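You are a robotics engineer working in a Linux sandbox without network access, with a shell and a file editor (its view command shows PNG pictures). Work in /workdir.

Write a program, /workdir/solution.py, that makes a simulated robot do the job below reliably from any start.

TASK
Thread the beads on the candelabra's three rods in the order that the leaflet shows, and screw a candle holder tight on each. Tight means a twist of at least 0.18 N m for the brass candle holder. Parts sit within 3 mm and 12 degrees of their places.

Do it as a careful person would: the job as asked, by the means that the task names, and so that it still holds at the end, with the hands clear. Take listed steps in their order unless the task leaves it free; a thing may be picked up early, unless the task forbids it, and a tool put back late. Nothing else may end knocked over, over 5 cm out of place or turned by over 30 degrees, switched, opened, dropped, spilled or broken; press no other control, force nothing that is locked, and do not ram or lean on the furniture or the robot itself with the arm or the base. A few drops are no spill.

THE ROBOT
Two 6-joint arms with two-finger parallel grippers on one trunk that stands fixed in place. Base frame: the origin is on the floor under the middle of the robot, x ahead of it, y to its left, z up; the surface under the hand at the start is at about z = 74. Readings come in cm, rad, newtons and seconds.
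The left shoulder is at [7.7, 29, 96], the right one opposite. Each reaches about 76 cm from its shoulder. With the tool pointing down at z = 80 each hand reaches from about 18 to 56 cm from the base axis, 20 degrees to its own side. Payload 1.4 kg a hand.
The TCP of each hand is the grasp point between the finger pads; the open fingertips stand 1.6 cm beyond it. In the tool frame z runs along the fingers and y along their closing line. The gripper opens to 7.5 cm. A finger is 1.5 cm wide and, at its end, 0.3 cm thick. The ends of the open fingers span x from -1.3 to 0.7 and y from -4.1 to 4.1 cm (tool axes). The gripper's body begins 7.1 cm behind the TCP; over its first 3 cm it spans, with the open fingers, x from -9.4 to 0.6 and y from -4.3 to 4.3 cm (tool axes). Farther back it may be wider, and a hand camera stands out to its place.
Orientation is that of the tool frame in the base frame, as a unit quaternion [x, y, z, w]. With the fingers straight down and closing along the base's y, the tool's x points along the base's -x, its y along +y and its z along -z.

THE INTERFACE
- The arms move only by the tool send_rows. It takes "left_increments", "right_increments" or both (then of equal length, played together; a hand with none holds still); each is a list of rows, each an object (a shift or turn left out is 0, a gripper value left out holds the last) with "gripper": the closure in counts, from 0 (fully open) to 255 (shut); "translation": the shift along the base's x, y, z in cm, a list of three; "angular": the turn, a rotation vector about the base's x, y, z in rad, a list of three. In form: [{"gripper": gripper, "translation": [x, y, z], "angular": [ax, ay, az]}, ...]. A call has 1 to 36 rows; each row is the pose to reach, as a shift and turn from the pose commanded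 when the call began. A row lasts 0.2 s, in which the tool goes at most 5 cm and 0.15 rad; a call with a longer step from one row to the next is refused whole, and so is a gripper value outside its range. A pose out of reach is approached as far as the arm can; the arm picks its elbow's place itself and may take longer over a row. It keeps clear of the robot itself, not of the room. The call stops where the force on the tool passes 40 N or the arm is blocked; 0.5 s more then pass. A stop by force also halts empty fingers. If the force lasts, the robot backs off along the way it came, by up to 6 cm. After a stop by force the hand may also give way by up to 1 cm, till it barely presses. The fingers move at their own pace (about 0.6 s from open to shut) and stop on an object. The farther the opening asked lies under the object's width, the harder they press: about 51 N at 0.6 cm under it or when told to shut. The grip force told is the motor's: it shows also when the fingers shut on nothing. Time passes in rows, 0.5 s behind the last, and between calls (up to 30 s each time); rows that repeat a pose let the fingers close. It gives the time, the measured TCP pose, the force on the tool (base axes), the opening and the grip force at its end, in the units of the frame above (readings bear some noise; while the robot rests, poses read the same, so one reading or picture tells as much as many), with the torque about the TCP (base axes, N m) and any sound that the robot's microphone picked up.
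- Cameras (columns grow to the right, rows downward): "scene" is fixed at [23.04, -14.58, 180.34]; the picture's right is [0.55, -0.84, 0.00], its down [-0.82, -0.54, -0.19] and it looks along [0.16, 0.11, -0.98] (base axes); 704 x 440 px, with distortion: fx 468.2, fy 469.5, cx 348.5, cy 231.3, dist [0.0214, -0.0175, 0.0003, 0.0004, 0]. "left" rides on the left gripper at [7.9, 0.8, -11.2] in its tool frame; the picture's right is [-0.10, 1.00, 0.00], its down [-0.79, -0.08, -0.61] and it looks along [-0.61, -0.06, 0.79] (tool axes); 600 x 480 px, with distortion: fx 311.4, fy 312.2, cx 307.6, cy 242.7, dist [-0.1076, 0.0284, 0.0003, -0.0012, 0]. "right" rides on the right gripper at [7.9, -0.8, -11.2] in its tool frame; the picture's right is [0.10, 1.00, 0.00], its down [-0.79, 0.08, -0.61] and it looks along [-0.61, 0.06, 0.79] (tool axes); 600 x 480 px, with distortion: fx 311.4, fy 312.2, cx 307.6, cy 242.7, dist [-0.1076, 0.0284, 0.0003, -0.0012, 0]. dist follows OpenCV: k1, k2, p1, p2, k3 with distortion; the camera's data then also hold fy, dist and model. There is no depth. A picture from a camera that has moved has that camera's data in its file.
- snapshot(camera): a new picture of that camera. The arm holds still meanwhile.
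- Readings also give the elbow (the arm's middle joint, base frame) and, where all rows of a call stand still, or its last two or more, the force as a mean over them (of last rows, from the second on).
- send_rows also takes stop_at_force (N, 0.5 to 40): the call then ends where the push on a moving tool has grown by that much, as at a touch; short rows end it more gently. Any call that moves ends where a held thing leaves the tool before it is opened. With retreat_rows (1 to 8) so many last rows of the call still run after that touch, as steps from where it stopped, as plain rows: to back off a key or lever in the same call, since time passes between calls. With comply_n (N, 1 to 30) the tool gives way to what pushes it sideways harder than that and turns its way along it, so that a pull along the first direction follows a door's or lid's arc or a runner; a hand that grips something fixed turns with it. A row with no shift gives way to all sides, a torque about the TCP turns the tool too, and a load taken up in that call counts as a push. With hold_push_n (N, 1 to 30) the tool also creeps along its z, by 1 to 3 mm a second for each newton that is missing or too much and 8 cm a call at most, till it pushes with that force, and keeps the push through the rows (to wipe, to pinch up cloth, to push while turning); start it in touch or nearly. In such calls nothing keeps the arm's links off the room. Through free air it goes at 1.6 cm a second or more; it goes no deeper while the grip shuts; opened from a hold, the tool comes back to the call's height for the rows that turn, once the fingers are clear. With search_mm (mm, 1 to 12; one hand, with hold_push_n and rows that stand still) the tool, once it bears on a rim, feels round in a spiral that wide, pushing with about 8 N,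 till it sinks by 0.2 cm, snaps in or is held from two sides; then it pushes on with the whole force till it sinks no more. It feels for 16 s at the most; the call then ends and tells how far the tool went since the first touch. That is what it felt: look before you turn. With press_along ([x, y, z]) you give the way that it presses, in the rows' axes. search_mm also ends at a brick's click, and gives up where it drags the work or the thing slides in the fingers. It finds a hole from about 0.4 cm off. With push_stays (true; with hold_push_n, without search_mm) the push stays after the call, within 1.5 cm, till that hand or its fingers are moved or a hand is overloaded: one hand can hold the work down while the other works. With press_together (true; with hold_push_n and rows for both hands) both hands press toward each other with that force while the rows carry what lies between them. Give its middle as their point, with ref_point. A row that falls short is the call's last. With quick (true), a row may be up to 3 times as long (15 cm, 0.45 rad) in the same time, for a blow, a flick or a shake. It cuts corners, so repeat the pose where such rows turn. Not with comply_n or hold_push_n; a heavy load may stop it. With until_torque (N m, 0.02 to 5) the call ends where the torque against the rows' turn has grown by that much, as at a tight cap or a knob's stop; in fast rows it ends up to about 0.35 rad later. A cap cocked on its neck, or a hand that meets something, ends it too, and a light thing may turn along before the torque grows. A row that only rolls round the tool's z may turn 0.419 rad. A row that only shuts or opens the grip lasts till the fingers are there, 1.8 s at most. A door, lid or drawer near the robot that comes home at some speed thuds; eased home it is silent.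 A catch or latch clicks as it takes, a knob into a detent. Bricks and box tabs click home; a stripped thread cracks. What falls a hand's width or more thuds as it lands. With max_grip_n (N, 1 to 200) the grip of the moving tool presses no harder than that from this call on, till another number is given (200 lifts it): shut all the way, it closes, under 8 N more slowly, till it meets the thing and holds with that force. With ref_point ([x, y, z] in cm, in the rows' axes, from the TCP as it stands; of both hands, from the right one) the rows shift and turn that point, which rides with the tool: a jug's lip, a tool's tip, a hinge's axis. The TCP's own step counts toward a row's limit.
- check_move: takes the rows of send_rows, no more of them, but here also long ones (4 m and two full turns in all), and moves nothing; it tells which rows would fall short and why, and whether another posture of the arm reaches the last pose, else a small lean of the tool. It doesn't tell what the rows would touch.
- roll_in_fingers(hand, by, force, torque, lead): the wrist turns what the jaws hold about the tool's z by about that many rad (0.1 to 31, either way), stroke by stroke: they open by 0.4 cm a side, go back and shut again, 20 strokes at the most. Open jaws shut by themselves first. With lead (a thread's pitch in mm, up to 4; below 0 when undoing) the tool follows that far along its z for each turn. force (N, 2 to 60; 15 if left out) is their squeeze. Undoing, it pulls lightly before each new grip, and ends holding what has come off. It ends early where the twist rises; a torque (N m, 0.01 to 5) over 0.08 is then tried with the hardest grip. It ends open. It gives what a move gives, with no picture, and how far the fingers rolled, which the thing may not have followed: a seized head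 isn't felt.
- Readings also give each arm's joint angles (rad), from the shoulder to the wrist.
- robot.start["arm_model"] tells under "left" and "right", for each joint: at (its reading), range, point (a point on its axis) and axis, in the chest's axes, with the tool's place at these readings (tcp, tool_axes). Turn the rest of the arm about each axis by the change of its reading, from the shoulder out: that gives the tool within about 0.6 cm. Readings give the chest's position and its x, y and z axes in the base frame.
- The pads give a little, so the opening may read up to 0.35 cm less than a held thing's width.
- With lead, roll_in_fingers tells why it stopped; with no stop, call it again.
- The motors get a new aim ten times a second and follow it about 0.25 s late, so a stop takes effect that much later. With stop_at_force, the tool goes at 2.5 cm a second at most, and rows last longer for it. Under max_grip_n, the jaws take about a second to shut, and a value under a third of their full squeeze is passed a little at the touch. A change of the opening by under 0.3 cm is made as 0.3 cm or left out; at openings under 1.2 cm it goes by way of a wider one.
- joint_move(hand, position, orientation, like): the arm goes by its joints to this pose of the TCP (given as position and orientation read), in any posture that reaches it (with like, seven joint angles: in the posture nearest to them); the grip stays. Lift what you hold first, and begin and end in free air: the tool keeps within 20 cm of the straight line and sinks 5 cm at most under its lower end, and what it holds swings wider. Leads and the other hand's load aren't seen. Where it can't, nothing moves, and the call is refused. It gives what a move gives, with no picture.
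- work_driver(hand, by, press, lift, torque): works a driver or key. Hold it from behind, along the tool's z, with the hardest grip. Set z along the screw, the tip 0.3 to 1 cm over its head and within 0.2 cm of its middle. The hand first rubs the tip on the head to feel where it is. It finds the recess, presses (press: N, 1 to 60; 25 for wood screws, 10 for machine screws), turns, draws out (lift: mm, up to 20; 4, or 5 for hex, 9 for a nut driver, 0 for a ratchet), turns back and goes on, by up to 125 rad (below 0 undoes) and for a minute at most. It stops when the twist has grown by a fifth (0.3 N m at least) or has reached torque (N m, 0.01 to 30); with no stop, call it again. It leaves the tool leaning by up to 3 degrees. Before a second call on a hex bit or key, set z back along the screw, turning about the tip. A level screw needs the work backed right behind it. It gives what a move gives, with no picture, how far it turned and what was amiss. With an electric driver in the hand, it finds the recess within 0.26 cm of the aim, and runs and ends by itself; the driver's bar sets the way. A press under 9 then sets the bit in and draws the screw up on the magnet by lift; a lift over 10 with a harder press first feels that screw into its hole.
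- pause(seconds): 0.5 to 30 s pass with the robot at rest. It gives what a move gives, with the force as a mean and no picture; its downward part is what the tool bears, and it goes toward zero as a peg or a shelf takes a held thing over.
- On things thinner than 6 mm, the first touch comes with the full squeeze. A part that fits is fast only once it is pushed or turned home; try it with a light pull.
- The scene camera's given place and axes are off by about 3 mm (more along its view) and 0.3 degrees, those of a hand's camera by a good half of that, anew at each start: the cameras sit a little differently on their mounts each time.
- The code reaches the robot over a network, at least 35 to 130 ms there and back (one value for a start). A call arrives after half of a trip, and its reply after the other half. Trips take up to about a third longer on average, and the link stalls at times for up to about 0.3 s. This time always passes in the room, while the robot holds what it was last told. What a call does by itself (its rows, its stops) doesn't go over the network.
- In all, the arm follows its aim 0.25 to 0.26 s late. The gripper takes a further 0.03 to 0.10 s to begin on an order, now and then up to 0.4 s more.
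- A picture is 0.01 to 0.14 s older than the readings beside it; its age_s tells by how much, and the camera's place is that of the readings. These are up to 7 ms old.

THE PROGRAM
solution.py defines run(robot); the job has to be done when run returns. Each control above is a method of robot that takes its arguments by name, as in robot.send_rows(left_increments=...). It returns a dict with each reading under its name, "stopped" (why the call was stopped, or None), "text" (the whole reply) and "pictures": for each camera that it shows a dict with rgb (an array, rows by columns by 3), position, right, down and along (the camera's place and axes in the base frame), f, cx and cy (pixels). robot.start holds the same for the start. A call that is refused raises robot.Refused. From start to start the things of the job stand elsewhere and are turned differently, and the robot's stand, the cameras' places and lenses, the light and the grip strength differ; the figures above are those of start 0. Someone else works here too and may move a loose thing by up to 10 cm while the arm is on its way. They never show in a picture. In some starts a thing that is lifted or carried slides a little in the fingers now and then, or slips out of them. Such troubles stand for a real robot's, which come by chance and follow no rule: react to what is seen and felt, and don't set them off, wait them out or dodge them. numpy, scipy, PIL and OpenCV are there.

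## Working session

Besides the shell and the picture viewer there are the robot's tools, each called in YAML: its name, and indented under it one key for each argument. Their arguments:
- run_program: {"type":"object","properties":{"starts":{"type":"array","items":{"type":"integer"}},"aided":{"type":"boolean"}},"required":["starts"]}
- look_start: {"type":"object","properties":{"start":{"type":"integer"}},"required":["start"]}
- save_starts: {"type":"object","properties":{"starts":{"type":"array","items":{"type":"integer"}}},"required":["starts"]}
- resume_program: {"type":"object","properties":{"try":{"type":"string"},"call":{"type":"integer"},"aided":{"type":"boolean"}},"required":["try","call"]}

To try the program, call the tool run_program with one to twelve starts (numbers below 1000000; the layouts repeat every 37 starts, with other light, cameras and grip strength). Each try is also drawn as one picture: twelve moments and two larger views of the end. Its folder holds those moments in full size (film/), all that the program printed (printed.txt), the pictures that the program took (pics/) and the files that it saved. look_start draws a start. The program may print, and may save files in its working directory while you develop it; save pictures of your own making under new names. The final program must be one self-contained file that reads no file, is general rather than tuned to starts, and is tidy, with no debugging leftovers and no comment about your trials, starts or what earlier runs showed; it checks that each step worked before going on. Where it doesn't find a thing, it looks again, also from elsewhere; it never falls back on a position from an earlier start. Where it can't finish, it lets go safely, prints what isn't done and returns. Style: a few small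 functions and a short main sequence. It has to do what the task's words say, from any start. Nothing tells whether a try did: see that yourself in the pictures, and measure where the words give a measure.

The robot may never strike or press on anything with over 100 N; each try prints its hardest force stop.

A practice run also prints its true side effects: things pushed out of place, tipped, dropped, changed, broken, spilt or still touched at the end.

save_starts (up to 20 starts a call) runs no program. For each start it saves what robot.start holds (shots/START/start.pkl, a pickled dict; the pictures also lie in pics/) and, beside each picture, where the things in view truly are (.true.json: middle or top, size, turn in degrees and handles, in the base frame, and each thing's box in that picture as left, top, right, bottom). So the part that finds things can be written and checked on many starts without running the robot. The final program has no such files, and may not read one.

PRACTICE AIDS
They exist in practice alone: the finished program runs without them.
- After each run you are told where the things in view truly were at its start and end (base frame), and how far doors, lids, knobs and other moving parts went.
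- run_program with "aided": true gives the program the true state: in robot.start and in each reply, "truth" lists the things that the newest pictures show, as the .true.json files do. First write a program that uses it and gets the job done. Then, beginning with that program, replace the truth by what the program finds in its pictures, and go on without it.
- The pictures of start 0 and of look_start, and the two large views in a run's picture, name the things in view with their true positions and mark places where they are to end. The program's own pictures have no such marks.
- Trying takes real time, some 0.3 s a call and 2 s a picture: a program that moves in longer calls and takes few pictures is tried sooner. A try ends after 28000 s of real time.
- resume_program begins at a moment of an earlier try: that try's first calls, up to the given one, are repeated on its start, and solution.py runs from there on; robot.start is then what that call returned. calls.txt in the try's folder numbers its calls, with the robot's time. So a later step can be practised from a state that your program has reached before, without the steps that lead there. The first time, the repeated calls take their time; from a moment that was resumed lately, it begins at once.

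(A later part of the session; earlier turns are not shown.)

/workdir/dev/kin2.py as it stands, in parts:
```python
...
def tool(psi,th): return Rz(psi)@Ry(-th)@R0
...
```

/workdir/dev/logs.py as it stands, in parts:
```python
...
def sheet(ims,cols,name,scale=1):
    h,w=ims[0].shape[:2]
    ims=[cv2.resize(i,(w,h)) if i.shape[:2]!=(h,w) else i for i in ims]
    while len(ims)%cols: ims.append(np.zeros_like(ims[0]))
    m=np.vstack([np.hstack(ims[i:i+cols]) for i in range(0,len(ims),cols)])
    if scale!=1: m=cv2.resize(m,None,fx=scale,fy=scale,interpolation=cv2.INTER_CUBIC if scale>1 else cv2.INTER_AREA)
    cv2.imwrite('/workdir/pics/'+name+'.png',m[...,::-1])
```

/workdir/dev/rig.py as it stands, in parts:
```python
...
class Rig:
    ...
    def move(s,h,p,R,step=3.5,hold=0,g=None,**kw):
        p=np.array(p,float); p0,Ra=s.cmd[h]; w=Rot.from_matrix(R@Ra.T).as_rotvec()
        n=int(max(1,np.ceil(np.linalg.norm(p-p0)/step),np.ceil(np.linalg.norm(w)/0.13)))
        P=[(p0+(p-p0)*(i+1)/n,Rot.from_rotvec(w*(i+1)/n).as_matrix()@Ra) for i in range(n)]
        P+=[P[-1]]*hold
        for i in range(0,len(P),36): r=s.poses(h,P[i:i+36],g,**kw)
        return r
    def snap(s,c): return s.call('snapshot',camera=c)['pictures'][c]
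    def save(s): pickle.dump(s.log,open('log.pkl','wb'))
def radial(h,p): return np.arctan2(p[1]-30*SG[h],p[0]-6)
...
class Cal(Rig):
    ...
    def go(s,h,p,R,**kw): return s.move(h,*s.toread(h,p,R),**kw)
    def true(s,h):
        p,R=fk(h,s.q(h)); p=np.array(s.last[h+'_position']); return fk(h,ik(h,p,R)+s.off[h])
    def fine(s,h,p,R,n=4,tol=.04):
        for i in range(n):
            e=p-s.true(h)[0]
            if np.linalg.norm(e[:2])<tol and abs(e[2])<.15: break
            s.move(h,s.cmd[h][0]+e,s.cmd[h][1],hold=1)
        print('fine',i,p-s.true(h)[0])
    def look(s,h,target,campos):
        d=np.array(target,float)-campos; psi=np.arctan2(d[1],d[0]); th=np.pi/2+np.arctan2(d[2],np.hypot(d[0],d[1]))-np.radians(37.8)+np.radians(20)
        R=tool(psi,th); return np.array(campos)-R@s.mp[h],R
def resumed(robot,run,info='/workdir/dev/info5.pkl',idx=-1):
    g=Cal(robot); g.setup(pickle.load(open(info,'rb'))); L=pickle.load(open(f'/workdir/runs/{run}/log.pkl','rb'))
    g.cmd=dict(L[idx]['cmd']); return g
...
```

```bash
cd /workdir; ls; ls dev runs; head -c 6000 runs/009_start5/printed.txt; echo; cat solution.py
```

```text
dev
pics
runs
shots
solution.py
start0
dev:
__pycache__
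cal0.py
cal1.py
cal2.py
col.pkl
col0.py
geo0.py
info5.pkl
kin.py
kin2.py
lay0.py
logs.py
mont.py
rect.py
rig.py
vis0.py

runs:
002_start1
004_start0
005_start0
005_start5
006_start5
007_start5
008_start5
009_start5
fine 3 [ 0.043 -0.021  0.259]
4.0 [-0.412  0.356  3.532] lag [-0.268  0.184 -0.464] F [2.1, -1.4, -0.5] T [0.01, 0.02, 0.03] 2.51 None None
3.5 [-0.317  0.319  3.204] lag [-0.174  0.147 -0.293] F [-1.1, 0.7, 1.3] T [0.03, 0.07, 0.04] 2.51 None None
3.0 [-0.327  0.278  3.194] lag [-0.189  0.11   0.197] F [3.3, -1.7, 3.9] T [0.09, 0.05, 0.01] 2.51 None None
2.5 [-0.318  0.279  3.166] lag [-0.184  0.113  0.667] F [4.0, -1.8, 5.5] T [0.09, 0.08, 0.01] 2.51 None None
2.0 [-0.339  0.28   3.108] lag [-0.209  0.116  1.107] F [1.8, -2.2, 7.9] T [0.1, 0.1, 0.04] 2.51 None None
turn0 -0.2 [-0.126  0.389  3.142] lag [-0.04   0.146  0.53 ] F [0.9, -1.0, 1.1] T [0.06, 0.04, 0.1] 2.51 None None
turn0 -0.4 [-0.076  0.34   3.178] lag [-0.055  0.038  0.565] F [0.8, -1.0, 3.1] T [0.06, 0.06, 0.06] 2.51 None None
turn0 -0.6 [0.081 0.487 3.189] lag [0.024 0.137 0.576] F [4.0, -2.3, 1.3] T [0.03, -0.05, 0.1] 2.51 None None
open [-0.069  0.478  3.167] lag [-0.119  0.124 -0.024] F [-3.2, 0.8, -0.6] T [-0.01, -0.02, 0.05] 3.69 None thud
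shut [-0.251 -0.1    3.359] lag [-0.053 -0.009  0.168] F [-0.8, 1.1, 0.3] T [0.02, -0.02, -0.03] 0.0 None None
turn1 0.2 [-0.284  0.08   2.489] lag [-0.105 -0.008 -0.199] F [-4.5, 3.0, -1.6] T [-0.06, -0.05, 0.08] 0.0 None None
turn1 -0.2 [-0.25   0.229  2.629] lag [-0.159 -0.014 -0.061] F [-4.4, 2.4, -1.2] T [-0.03, -0.05, 0.04] 0.0 None None
turn1 -0.6 [-0.043  0.288  2.817] lag [-0.095 -0.063  0.126] F [-4.2, 2.1, -0.5] T [0.03, -0.06, 0.06] 0.0 None None
open [-0.043  0.309  2.846] lag [-0.093 -0.044  0.027] F [-1.8, 0.6, -1.6] T [0.04, -0.02, 0.01] 3.69 None None
shut [-0.094 -0.107  2.916] lag [ 0.104 -0.017  0.1  ] F [-0.6, 1.2, -0.4] T [-0.01, -0.03, 0.03] 0.0 None None
turn2 0.2 [-0.278  0.062  2.027] lag [-0.098 -0.026 -0.287] F [-1.0, 0.0, -0.8] T [-0.02, 0.0, 0.02] 0.0 None None
turn2 -0.2 [-0.172  0.24   2.379] lag [-0.083 -0.002  0.061] F [-3.3, 0.9, -1.1] T [-0.02, -0.01, 0.06] 0.0 None None
turn2 -0.6 [-0.007  0.32   2.387] lag [-0.059 -0.031  0.067] F [-9.6, 3.0, -1.9] T [0.0, -0.08, 0.09] 0.0 None None
open [-0.028  0.281  2.386] lag [-0.078 -0.072 -0.002] F [0.9, -0.9, 0.3] T [-0.01, -0.01, 0.02] 3.69 None None
shut [-0.278 -0.014  2.439] lag [-0.08   0.076  0.051] F [-0.5, 1.2, -0.2] T [0.06, -0.01, -0.01] 0.0 None None
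turn3 0.2 [-0.383  0.075  1.68 ] lag [-0.203 -0.013 -0.206] F [-6.9, 3.3, -2.2] T [-0.09, -0.01, 0.07] 0.0 None None
turn3 -0.2 [-0.208  0.203  1.89 ] lag [-0.117 -0.04   0.002] F [2.6, 0.0, -0.6] T [-0.03, -0.09, 0.01] 0.0 None None
turn3 -0.6 [-0.053  0.364  1.886] lag [-0.103  0.011 -0.002] F [-7.5, 2.5, -1.5] T [0.0, -0.07, 0.13] 0.0 None None
open [-0.052  0.323  1.916] lag [-0.103 -0.029  0.029] F [-1.9, 0.0, 0.0] T [-0.01, 0.02, 0.01] 3.69 None None
shut [-0.265 -0.02   1.921] lag [-0.065  0.069  0.032] F [-1.6, 1.8, -0.9] T [-0.02, 0.01, 0.0] 0.0 None None
turn4 0.2 [-0.337  0.078  1.14 ] lag [-0.158 -0.011 -0.245] F [-4.8, 2.8, -1.9] T [-0.01, -0.04, 0.1] 0.0 None None
turn4 -0.2 [-0.224  0.278  1.401] lag [-0.132  0.033  0.013] F [6.1, -2.6, 1.6] T [0.04, 0.09, 0.12] 0.0 None None
turn4 -0.6 [-0.068  0.407  1.398] lag [-0.118  0.053  0.009] F [-8.7, 3.1, -2.2] T [0.04, -0.07, 0.1] 0.0 None None
open [-0.048  0.366  1.398] lag [-0.098  0.013 -0.003] F [-1.3, 0.0, 0.0] T [0.02, -0.02, 0.03] 3.69 None None
shut [-0.218 -0.108  1.488] lag [-0.02  -0.018  0.09 ] F [-1.9, 2.3, 0.3] T [-0.06, -0.02, 0.03] 0.0 None None
turn5 0.2 [-0.18  -0.062  1.083] lag [-0.002 -0.148  0.183] F [6.4, -5.3, 1.9] T [0.08, 0.11, 0.11] 0.0 None None
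turn5 -0.2 [-0.188  0.088  0.99 ] lag [-0.097 -0.154  0.091] F [-5.0, 2.5, -0.8] T [0.01, -0.08, 0.09] 0.0 None None
turn5 -0.6 [-0.102  0.257  0.987] lag [-0.153 -0.095  0.088] F [-3.1, 1.6, 0.7] T [0.0, -0.1, 0.08] 0.0 None None
open [-0.531 -0.073  1.064] lag [-0.582 -0.425  0.078] F [-2.5, 0.3, 0.0] T [-0.03, -0.12, -0.02] 3.69 None None
shut [-0.151  0.025  1.038] lag [0.046 0.115 0.051] F [5.1, -3.6, 0.7] T [0.02, 0.04, 0.02] 0.0 None None
turn6 0.2 [-0.286  0.064  0.211] lag [-0.107 -0.025 -0.276] F [2.7, -1.7, 0.2] T [0.05, 0.06, 0.08] 0.0 None None
turn6 -0.2 [-0.192  0.171  0.48 ] lag [-0.101 -0.072 -0.008] F [1.9, -1.8, 0.6] T [0.04, -0.03, 0.03] 0.0 None None
turn6 -0.6 [-0.036  0.34   0.567] lag [-0.088 -0.013  0.079] F [-8.4, 2.1, -0.5] T [0.03, -0.09, 0.07] 0.0 None None
open [-0.326 -0.031  0.655] lag [-0.377 -0.383  0.089] F [-0.3, -1.3, -0.2] T [0.01, -0.05, -0.01] 3.69 None None
shut [-0.166 -0.073  0.7  ] lag [0.032 0.017 0.132] F [-1.2, 1.7, -0.4] T [-0.01, -0.01, -0.05] 0.0 None None
turn7 0.2 [-0.33  -0.065 -0.16 ] lag [-0.151 -0.153 -0.225] F [-3.9, 1.3, -1.2] T [-0.03, 0.03, -0.03] 0.0 None None
turn7 -0.2 [-0.308  0.336 -0.18 ] lag [-0.216  0.09  -0.247] F [-2.2, -0.8, -1.0] T [-0.01, -0.01, 0.06] 0.0 None None
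turn7 -0.6 [-0.111  0.332  0.148] lag [-0.162 -0.02   0.079] F [-9.6, 2.9, -1.8] T [0.0, -0.11, 0.09] 0.0 None None
open [-0.281  0.162  0.207] lag [-0.331 -0.191  0.058] F [-0.4, -0.5, -0.7] T [-0.03, -0.02, -0.03] 3.69 None None
shut [-0.251 -0.059  0.089] lag [-0.052  0.03  -0.059] F [1.2, 0.4, -0.2] T [0.02, 0.01, -0.01] 0.0 None None

import sys; sys.path.insert(0,'/workdir/dev')
from rig import *
def run(robot):
    robot.start=robot.pause(seconds=.5)
    g=resumed(robot,'008_start5'); h='left'
    try:
      rod=np.array([46.1+7.8*.047,-.5+7.8,88.6]); psi0=radial('left',rod); th=np.radians(30)
      g.go('right',[30,-25,100],tool(.3,.3))
      P=g.look('right',rod+[0,0,1],np.array([36,-16,98.])); g.go('right',*P)
      ax=rod+[.25,-.05,0]
      def pose(psi,z): return ax+[0,0,z]-.45*np.array([np.cos(psi),np.sin(psi),0]),tool(psi,th)
      def rep(t,r): print(t,g.true(h)[0]-rod,'lag',r['left_position']-g.cmd[h][0],'F',r['left_ft_force'],'T',r['left_wrist_torque'],r['left_gripper_width'],r['stopped'],r.get('heard'))
      p,R=pose(psi0,4.5)
      g.go(h,p+[0,0,2],R); g.go(h,p,R,step=.5); g.fine(h,p,R); g.snap(h); g.snap('right')
      for z in (4.0,3.5,3.0,2.5,2.0): rep(z,g.go(h,*pose(psi0,z),step=.25))
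      g.snap(h); g.snap('right')
      z=g.true(h)[0][2]-rod[2]; g.go(h,*pose(psi0,z-.4),step=.25)
      def turn(a,b,z,gr=None,**kw):
          n=int(np.ceil(abs(b-a)/.1)); return g.poses(h,[g.toread(h,*pose(psi0+a+(b-a)*(i+1)/n,z)) for i in range(n)],gr,**kw)
      a=0
      for k in range(8):
          for b in np.linspace(a,-.6,4)[1:]: r=turn(a,b,z-.5); a=b; rep('turn%d %.1f'%(k,b),r)
          z=g.true(h)[0][2]-rod[2]
          g.go(h,*pose(psi0+a,z)); r=g.move(h,*g.cmd[h],g=130); rep('open',r); g.snap('right')
          turn(a,.6,z); a=.6
          r=g.move(h,*g.cmd[h],g=255); rep('shut',r)
    finally: g.save()
```

```bash
cd /workdir; cat dev/kin2.py; cat dev/rig.py; cat dev/logs.py
```

```text
import numpy as np
from scipy.spatial.transform import Rotation as Rot
np.set_printoptions(precision=3,suppress=True,linewidth=200)
def Rx(a): c,s=np.cos(a),np.sin(a); return np.array([[1,0,0],[0,c,-s],[0,s,c]])
def Ry(a): c,s=np.cos(a),np.sin(a); return np.array([[c,0,s],[0,1,0],[-s,0,c]])
def Rz(a): c,s=np.cos(a),np.sin(a); return np.array([[c,-s,0],[s,c,0],[0,0,1]])
R0=np.diag([-1.,1,-1]); SG={'left':1,'right':-1}
def fk(h,q):
    s=SG[h]; R=Rz(-s*q[0]); p=np.array([6,30.*s,96])+R@[2,0,0]
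    R=R@Ry(q[1]); p=p+R@[0,0,26.4]
    R=R@Ry(q[2]-np.pi/2); p=p+R@[24.5,0,6]
    R=R@Ry(q[3]-np.pi/2); p=p+R@[0,0,-7.4]
    R=R@Rx(s*(q[4]-np.pi/2))@Rz(s*q[5])@R0
    return p+R@[4.4,0,16.63],R
def ik(h,p,R):
    s=SG[h]; W=p-R@[4.4,0,16.63]-[6,30.*s,96]
    az=np.arctan2(W[1],W[0])
    a,b,c=Rot.from_matrix(Rz(-az)@R@R0).as_euler('YXZ')
    P=np.array([np.hypot(W[0],W[1])-2,0,W[2]])+Ry(a)@[0,0,7.4]
    L1,L2=26.4,np.hypot(24.5,6); d=np.hypot(P[0],P[2])
    if d>L1+L2: return None
    bend=np.arccos(np.clip((d*d-L1*L1-L2*L2)/(2*L1*L2),-1,1))
    q2=np.arctan2(P[0],P[2])-np.arctan2(L2*np.sin(bend),L1+L2*np.cos(bend))
    q3=bend+np.arctan2(6,24.5)
    return np.array([-s*az,q2,q3,a+np.pi-q2-q3,s*b+np.pi/2,s*c])
def tool(psi,th): return Rz(psi)@Ry(-th)@R0
if __name__=='__main__':
    import pickle
    for s in range(3):
        d=pickle.load(open(f'/workdir/shots/{s}/start.pkl','rb'))
        for h in SG:
            q=np.delete(d[h+'_joint angles'],2); p,R=fk(h,q)
            print(p-d[h+'_position'],(Rot.from_matrix(R)*Rot.from_quat(d[h+'_orientation']).inv()).as_rotvec(), ik(h,p,R)-q)
    for z in (76,91,94,96):
      print('z',z)
      for th in (0,10,15,20,25,30,35,40,45):
        ok=[]
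        for r in np.arange(5,80,.5):
            q=ik('left',np.array([6+r,30,z]),tool(0,np.radians(th)))
            if q is not None and abs(q[3])<1.42 and q[2]>0.5 and q[2]<2.95 and q[1]>-1.4: ok.append(r)
        print('  ',th,min(ok),max(ok))
import numpy as np, pickle, time
from scipy.spatial.transform import Rotation as Rot
from kin2 import *
class Rig:
    def __init__(s,robot):
        s.r=robot; s.last=robot.start; s.log=[]; s.cmd={}; s.n=0
        for h in SG: s.cmd[h]=fk(h,s.q(h))
        s.rec('start',{},robot.start)
    def q(s,h): return np.delete(s.last[h+'_joint angles'],2)
    def rec(s,name,kw,r):
        d={k:v for k,v in r.items() if k!='pictures'}
        d['pictures']={c:{a:b for a,b in p.items() if a!='rgb'} for c,p in r.get('pictures',{}).items()}
        s.log.append(dict(n=s.n,name=name,kw=kw,r=d,cmd={h:(s.cmd[h][0].copy(),s.cmd[h][1].copy()) for h in SG},last={k:v for k,v in s.last.items() if k not in('pictures','text','truth')}))
    def call(s,name,after=None,**kw):
        r=getattr(s.r,name)(**kw); s.n+=1
        if 'time_s' in r: s.last=r
        if after: after()
        s.rec(name,kw,r)
        for k,v in r.items():
            if 'reach' in k or (k=='stopped' and v): print(s.n,k,v)
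        return r
    def poses(s,h,P,g=None,**kw):
        p0,R0_=s.cmd[h]
        rows=[{'translation':(p-p0).tolist(),'angular':Rot.from_matrix(R@R0_.T).as_rotvec().tolist()} for p,R in P]
        if g is not None:
            for r in rows: r['gripper']=g
        def after(): s.cmd[h]=P[-1]
        r=s.call('send_rows',after,**{h+'_increments':rows},**kw)
        if r['stopped'] or any('reach' in k for k in r): s.cmd[h]=fk(h,s.q(h))
        return r
    def move(s,h,p,R,step=3.5,hold=0,g=None,**kw):
        p=np.array(p,float); p0,Ra=s.cmd[h]; w=Rot.from_matrix(R@Ra.T).as_rotvec()
        n=int(max(1,np.ceil(np.linalg.norm(p-p0)/step),np.ceil(np.linalg.norm(w)/0.13)))
        P=[(p0+(p-p0)*(i+1)/n,Rot.from_rotvec(w*(i+1)/n).as_matrix()@Ra) for i in range(n)]
        P+=[P[-1]]*hold
        for i in range(0,len(P),36): r=s.poses(h,P[i:i+36],g,**kw)
        return r
    def snap(s,c): return s.call('snapshot',camera=c)['pictures'][c]
    def save(s): pickle.dump(s.log,open('log.pkl','wb'))
def radial(h,p): return np.arctan2(p[1]-30*SG[h],p[0]-6)
def okq(q): return q is not None and abs(q[3])<1.40 and 0.55<q[2]<2.7 and q[1]>-1.0 and abs(q[5])<1.9 and abs(q[4]-np.pi/2)<1.3
class Cal(Rig):
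    """true-space moves with fixed joint offsets"""
    def setup(s,info): s.off={h:info[h][0][:6] for h in SG}; s.mp={h:info[h][1]+info[h][0][6:9] for h in SG}; s.mR={h:info[h][2] for h in SG}
    def toread(s,h,p,R):
        q=ik(h,np.array(p,float),R); assert q is not None,'unreachable'
        return fk(h,q-s.off[h])
    def go(s,h,p,R,**kw): return s.move(h,*s.toread(h,p,R),**kw)
    def true(s,h):
        p,R=fk(h,s.q(h)); p=np.array(s.last[h+'_position']); return fk(h,ik(h,p,R)+s.off[h])
    def fine(s,h,p,R,n=4,tol=.04):
        for i in range(n):
            e=p-s.true(h)[0]
            if np.linalg.norm(e[:2])<tol and abs(e[2])<.15: break
            s.move(h,s.cmd[h][0]+e,s.cmd[h][1],hold=1)
        print('fine',i,p-s.true(h)[0])
    def look(s,h,target,campos):
        d=np.array(target,float)-campos; psi=np.arctan2(d[1],d[0]); th=np.pi/2+np.arctan2(d[2],np.hypot(d[0],d[1]))-np.radians(37.8)+np.radians(20)
        R=tool(psi,th); return np.array(campos)-R@s.mp[h],R
def resumed(robot,run,info='/workdir/dev/info5.pkl',idx=-1):
    g=Cal(robot); g.setup(pickle.load(open(info,'rb'))); L=pickle.load(open(f'/workdir/runs/{run}/log.pkl','rb'))
    g.cmd=dict(L[idx]['cmd']); return g
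def held(r,z=80): return [(t['name'],t['centre'],t['tilt']) for t in r['truth'] if t['centre'][2]>z]
import pickle,numpy as np,cv2,json,os
from kin2 import *
def readlog(d): return pickle.load(open(f'/workdir/runs/{d}/log.pkl','rb'))
def views(d,cam=None):
    out=[]; import glob
    F={c:sorted(glob.glob(f'/workdir/runs/{d}/pics/*_{c}.png'),key=lambda f:int(os.path.basename(f).split('_')[0])) for c in('left','right','scene')}
    for e in readlog(d):
        for c,p in e['r']['pictures'].items():
            f=F[c].pop(0)
            if cam and c!=cam: continue
            v=dict(p); v['file']=f; v['cam']=c; v['n']=e['n']; v['last']=e['last']; v['cmd']=e['cmd']; v['truth']=e['r'].get('truth')
            out.append(v)
    return out
def rgb(v): return cv2.imread(v['file'])[...,::-1].copy()
def project(v,P):
    P=np.atleast_2d(P); A=np.array([v['right'],v['down'],v['along']]); X=(P-v['position'])@A.T
    x,y=X[:,0]/X[:,2],X[:,1]/X[:,2]; k1,k2,p1,p2,k3=v['dist']; r2=x*x+y*y; f=1+k1*r2+k2*r2*r2+k3*r2**3
    xd=x*f+2*p1*x*y+p2*(r2+2*x*x); yd=y*f+p1*(r2+2*y*y)+2*p2*x*y
    return np.stack([xd*v['f']+v['cx'],yd*v['fy']+v['cy']],1),X[:,2]
def sheet(ims,cols,name,scale=1):
    h,w=ims[0].shape[:2]
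    ims=[cv2.resize(i,(w,h)) if i.shape[:2]!=(h,w) else i for i in ims]
    while len(ims)%cols: ims.append(np.zeros_like(ims[0]))
    m=np.vstack([np.hstack(ims[i:i+cols]) for i in range(0,len(ims),cols)])
    if scale!=1: m=cv2.resize(m,None,fx=scale,fy=scale,interpolation=cv2.INTER_CUBIC if scale>1 else cv2.INTER_AREA)
    cv2.imwrite('/workdir/pics/'+name+'.png',m[...,::-1])
```

```bash
cd /workdir; ls runs/009_start5 runs/009_start5/pics; cat runs/009_start5/calls.txt | tail -80 | head -30; python3 -c "
import sys; sys.path.insert(0,'dev')
from logs import *
import glob
fs=sorted(glob.glob('runs/009_start5/pics/*.png'))
ims=[cv2.imread(f)[...,::-1] for f in fs[:6]]
print(fs[:6])
sheet(ims,3,'r9')
"
```

```text
runs/009_start5:
calls.txt
film
film.png
log.pkl
pics
printed.txt
solution.py

runs/009_start5/pics:
077_left.json
077_left.png
089_left.json
089_left.png
090_right.json
090_right.png
097_left.json
097_left.png
098_right.json
098_right.png
107_right.json
107_right.png
117_right.json
117_right.png
127_right.json
127_right.png
136_right.json
136_right.png
146_right.json
146_right.png
155_right.json
155_right.png
164_right.json
164_right.png
173_right.json
173_right.png
68 73.4 s send_rows
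69 75.0 s send_rows
70 76.0 s send_rows
71 77.0 s send_rows
72 78.0 s send_rows
73 79.0 s send_rows
74 79.2 s snapshot
75 79.3 s snapshot
76 80.5 s send_rows
77 81.7 s send_rows
78 82.9 s send_rows
79 84.1 s send_rows
80 85.3 s send_rows
81 85.5 s snapshot
82 85.6 s snapshot
83 86.8 s send_rows
84 87.8 s send_rows
85 88.8 s send_rows
86 89.8 s send_rows
87 90.7 s send_rows
88 91.7 s send_rows
89 91.8 s snapshot
90 94.8 s send_rows
91 95.8 s send_rows
92 97.2 s send_rows
93 98.7 s send_rows
94 100.1 s send_rows
95 100.9 s send_rows
96 101.9 s send_rows
97 102.0 s snapshot
['runs/009_start5/pics/077_left.png', 'runs/009_start5/pics/089_left.png', 'runs/009_start5/pics/090_right.png', 'runs/009_start5/pics/097_left.png', 'runs/009_start5/pics/098_right.png', 'runs/009_start5/pics/107_right.png']
```

View /workdir/pics/r9.png

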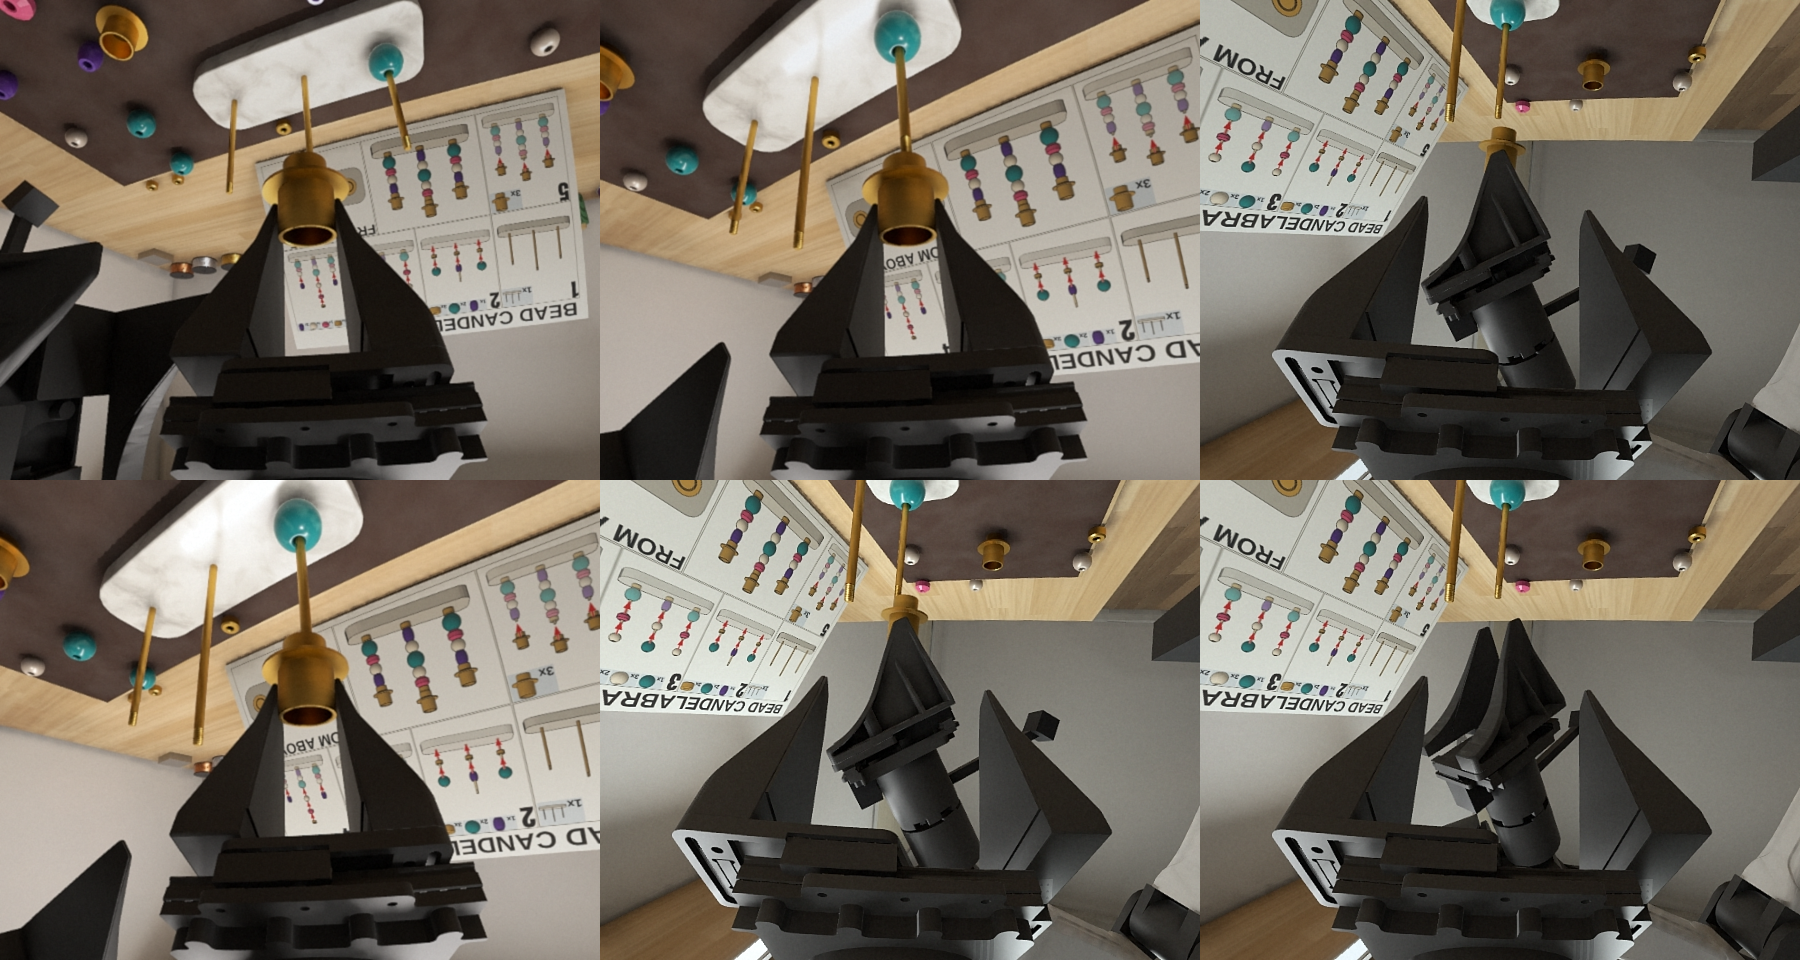

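```bash
cd /workdir; python3 -c "
import sys; sys.path.insert(0,'dev')
from logs import *
import glob
fs=sorted(glob.glob('runs/009_start5/pics/*.png'))
ims=[cv2.imread(f)[...,::-1] for f in fs[:6]]
c=[cv2.resize(ims[i][y:y+120,x:x+120][::-1,::-1],None,fx=5,fy=5,interpolation=cv2.INTER_CUBIC) for i,x,y in ((1,245,100),(3,245,100),(2,245,70),(4,245,70))]
sheet(c,2,'r9')
"
```

```text
(no output)
```

View /workdir/pics/r9.png

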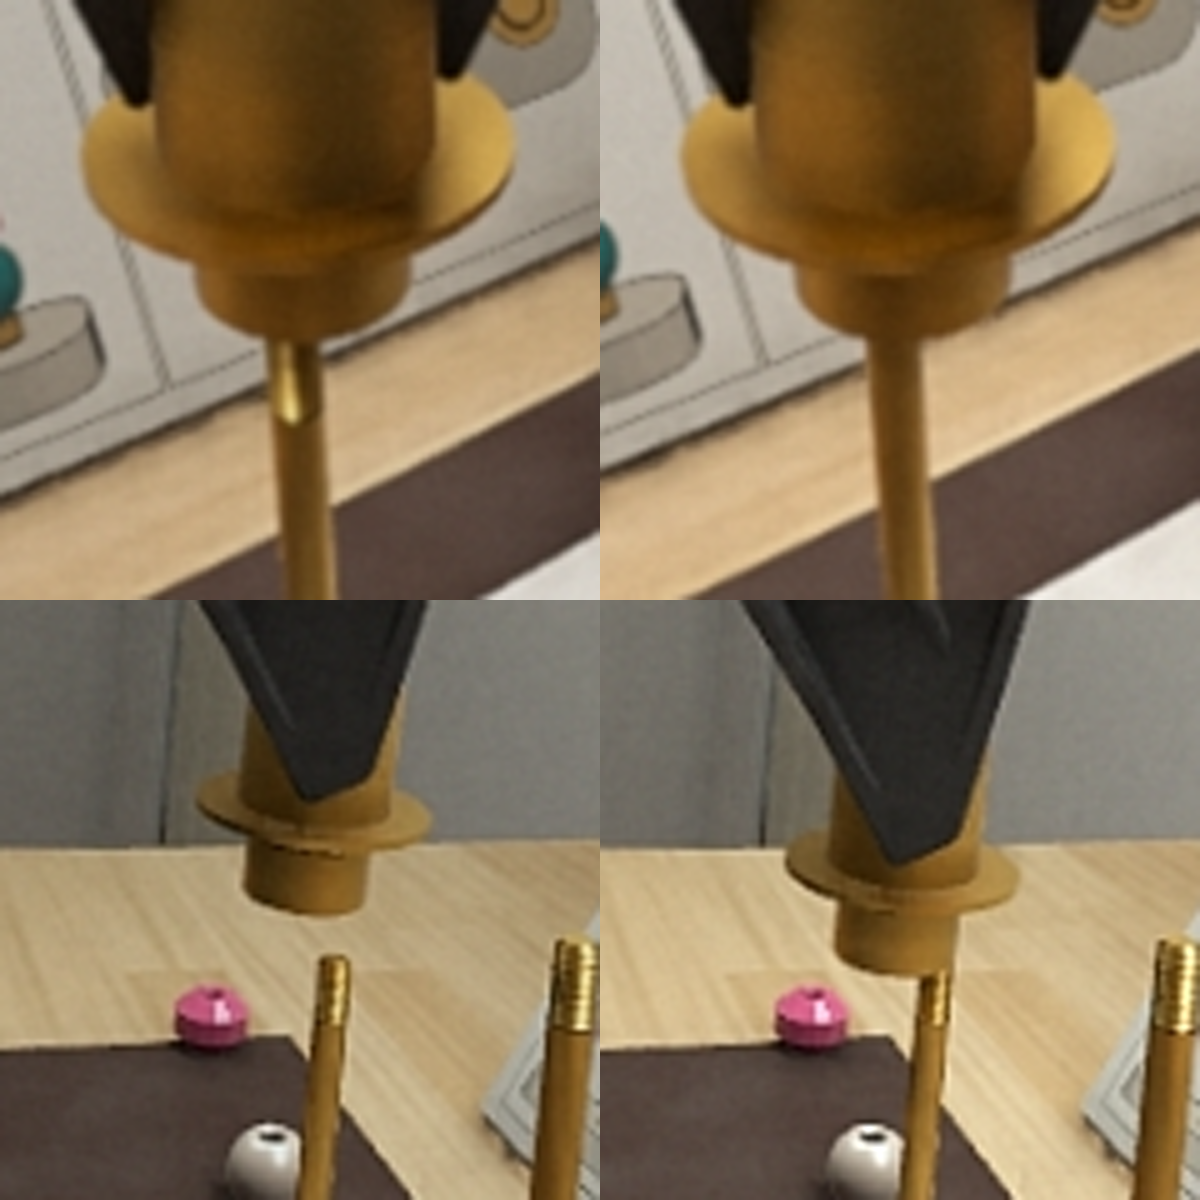

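```bash
cd /workdir; cat > solution.py <<'EOF'
import sys; sys.path.insert(0,'/workdir/dev')
from rig import *
def run(robot):
    robot.start=robot.pause(seconds=.5)
    g=resumed(robot,'008_start5'); h='left'
    try:
      rod=np.array([46.1+7.8*.047,-.5+7.8,88.6]); psi0=radial('left',rod); th=np.radians(30)
      g.go('right',[30,-25,100],tool(.3,.3))
      P=g.look('right',rod+[0,0,1],np.array([36,-16,98.])); g.go('right',*P)
      d=np.array([np.cos(psi0),np.sin(psi0),0])
      ax=rod+[.25,-.05,0]+.13*d
      def pose(psi,z): return ax+[0,0,z]-.2*np.array([np.cos(psi),np.sin(psi),0]),tool(psi,th)
      def rep(t,r): print(t,g.true(h)[0]-rod,'lag',r['left_position']-g.cmd[h][0],'F',r['left_ft_force'],'T',r['left_wrist_torque'],r['left_gripper_width'],r['stopped'],r.get('heard'))
      p,R=pose(psi0,3.9)
      g.go(h,p+[0,0,2],R); g.go(h,p,R,step=.5); g.fine(h,p,R); g.snap(h); g.snap('right')
      for z in (3.6,3.3,3.0,2.7,2.4,2.1,1.8):
          p,R=pose(psi0,z); e=p-g.true(h)[0]; e[2]=-.3
          r=g.move(h,g.cmd[h][0]+e,g.cmd[h][1]); rep(z,r); g.snap('right')
      g.snap(h)
    finally: g.save()
EOF
```

```text
(no output)
```

resume_program:
  try: "runs/008_start5"
  call: 64
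  aided: true

```text
start 5: the program ran to its end; ended at 86 s after 26 calls; force stops 0; side effects: candle cup1 is still touched; picture: runs/010_start5/film.png
truly, at the start (base frame, cm): candelabra base middle [46.1, -0.5, 83.5], turned -93.0 degrees; gold spacer bead middle [53.0, -6.1, 75.6], turned 51.0 degrees; large teal bead middle [52.1, -21.3, 76.6], turned -92.0 degrees; pink faceted bead middle [28.4, -27.6, 76.0], turned 40.0 degrees; large cream pearl middle [45.5, 35.8, 75.1], turned 52.0 degrees; purple barrel bead middle [33.6, -28.0, 76.4], turned -158.0 degrees; gold spacer bead middle [29.1, 22.4, 75.6], turned -21.0 degrees; purple barrel bead middle [35.6, -17.5, 76.4], turned 40.0 degrees; large cream pearl middle [29.9, 27.8, 76.2], turned 5.0 degrees; large teal bead middle [44.0, -20.1, 76.6], turned 47.0 degrees; large cream pearl middle [52.3, 22.7, 76.1], turned -93.0 degrees; pink faceted bead middle [29.9, -18.7, 76.0], turned 37.0 degrees; gold spacer bead middle [56.9, -26.9, 74.5], turned 95.0 degrees; gold spacer bead middle [56.3, -31.9, 74.5], turned -39.0 degrees; large teal bead middle [40.6, 16.3, 76.6], turned 21.0 degrees; pink faceted bead middle [54.2, 33.1, 76.0], turned 10.0 degrees
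truly, at the end (base frame, cm): candelabra base middle [46.0, -0.5, 83.5], turned -93.0 degrees; gold spacer bead middle [53.0, -6.1, 75.6], turned 51.0 degrees; large teal bead middle [52.1, -21.3, 76.6], turned -92.0 degrees; pink faceted bead middle [28.4, -27.6, 76.0], turned 40.0 degrees; large cream pearl middle [45.5, 35.8, 75.1], turned 52.0 degrees; purple barrel bead middle [33.6, -28.0, 76.4], turned -158.0 degrees; gold spacer bead middle [29.1, 22.4, 75.6], turned -21.0 degrees; large cream pearl middle [29.9, 27.8, 76.2], turned 5.0 degrees; large teal bead middle [44.0, -20.1, 76.6], turned 47.0 degrees; large cream pearl middle [52.3, 22.7, 76.1], turned -93.0 degrees; pink faceted bead middle [29.9, -18.7, 76.0], turned 37.0 degrees; gold spacer bead middle [56.9, -26.9, 74.5], turned 95.0 degrees; gold spacer bead middle [56.3, -31.9, 74.5], turned -39.0 degrees; large teal bead middle [46.4, 7.2, 78.8], turned 13.0 degrees; pink faceted bead middle [54.2, 33.1, 76.0], turned 10.0 degrees; large cream pearl middle [42.1, -29.5, 76.1], turned -96.0 degrees
fine 3 [ 0.001 -0.019  0.202]
3.6 [0.065 0.056 3.389] lag [-0.273  0.163 -0.387] F [0.9, -1.2, -0.1] T [0.07, 0.02, 0.03] 2.51 None None
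3.3 [ 0.164 -0.035  3.349] lag [-0.297  0.144 -0.127] F [-2.7, 1.6, -0.5] T [0.02, 0.0, 0.02] 2.51 None None
3.0 [ 0.302 -0.024  3.23 ] lag [-0.182  0.135  0.053] F [1.7, -0.9, 0.6] T [0.04, 0.07, 0.06] 2.51 None None
2.7 [ 0.209 -0.001  2.86 ] lag [-0.159  0.147 -0.017] F [-0.1, -0.1, -0.4] T [-0.1, -0.05, 0.03] 2.51 None None
2.4 [ 0.158 -0.072  2.841] lag [-0.189  0.091  0.263] F [0.9, -0.7, 2.8] T [-0.21, -0.02, 0.01] 2.51 None None
2.1 [ 0.218 -0.011  2.831] lag [-0.16   0.096  0.553] F [2.6, -0.7, 6.7] T [-0.09, 0.12, 0.02] 2.51 None None
1.8 [ 0.197 -0.031  2.813] lag [-0.15   0.08   0.833] F [1.6, -1.0, 7.8] T [0.0, 0.28, -0.06] 2.51 None None
```

```bash
cd /workdir; python3 -c "
import sys; sys.path.insert(0,'dev')
from logs import *
import glob
fs=sorted(glob.glob('runs/010_start5/pics/*right.png'))
ims=[cv2.imread(f)[...,::-1] for f in fs]
c=[cv2.resize(i[85:165,265:345][::-1,::-1],None,fx=5,fy=5,interpolation=cv2.INTER_CUBIC) for i in ims]
sheet(c,4,'r9')
"
```

```text
(no output)
```

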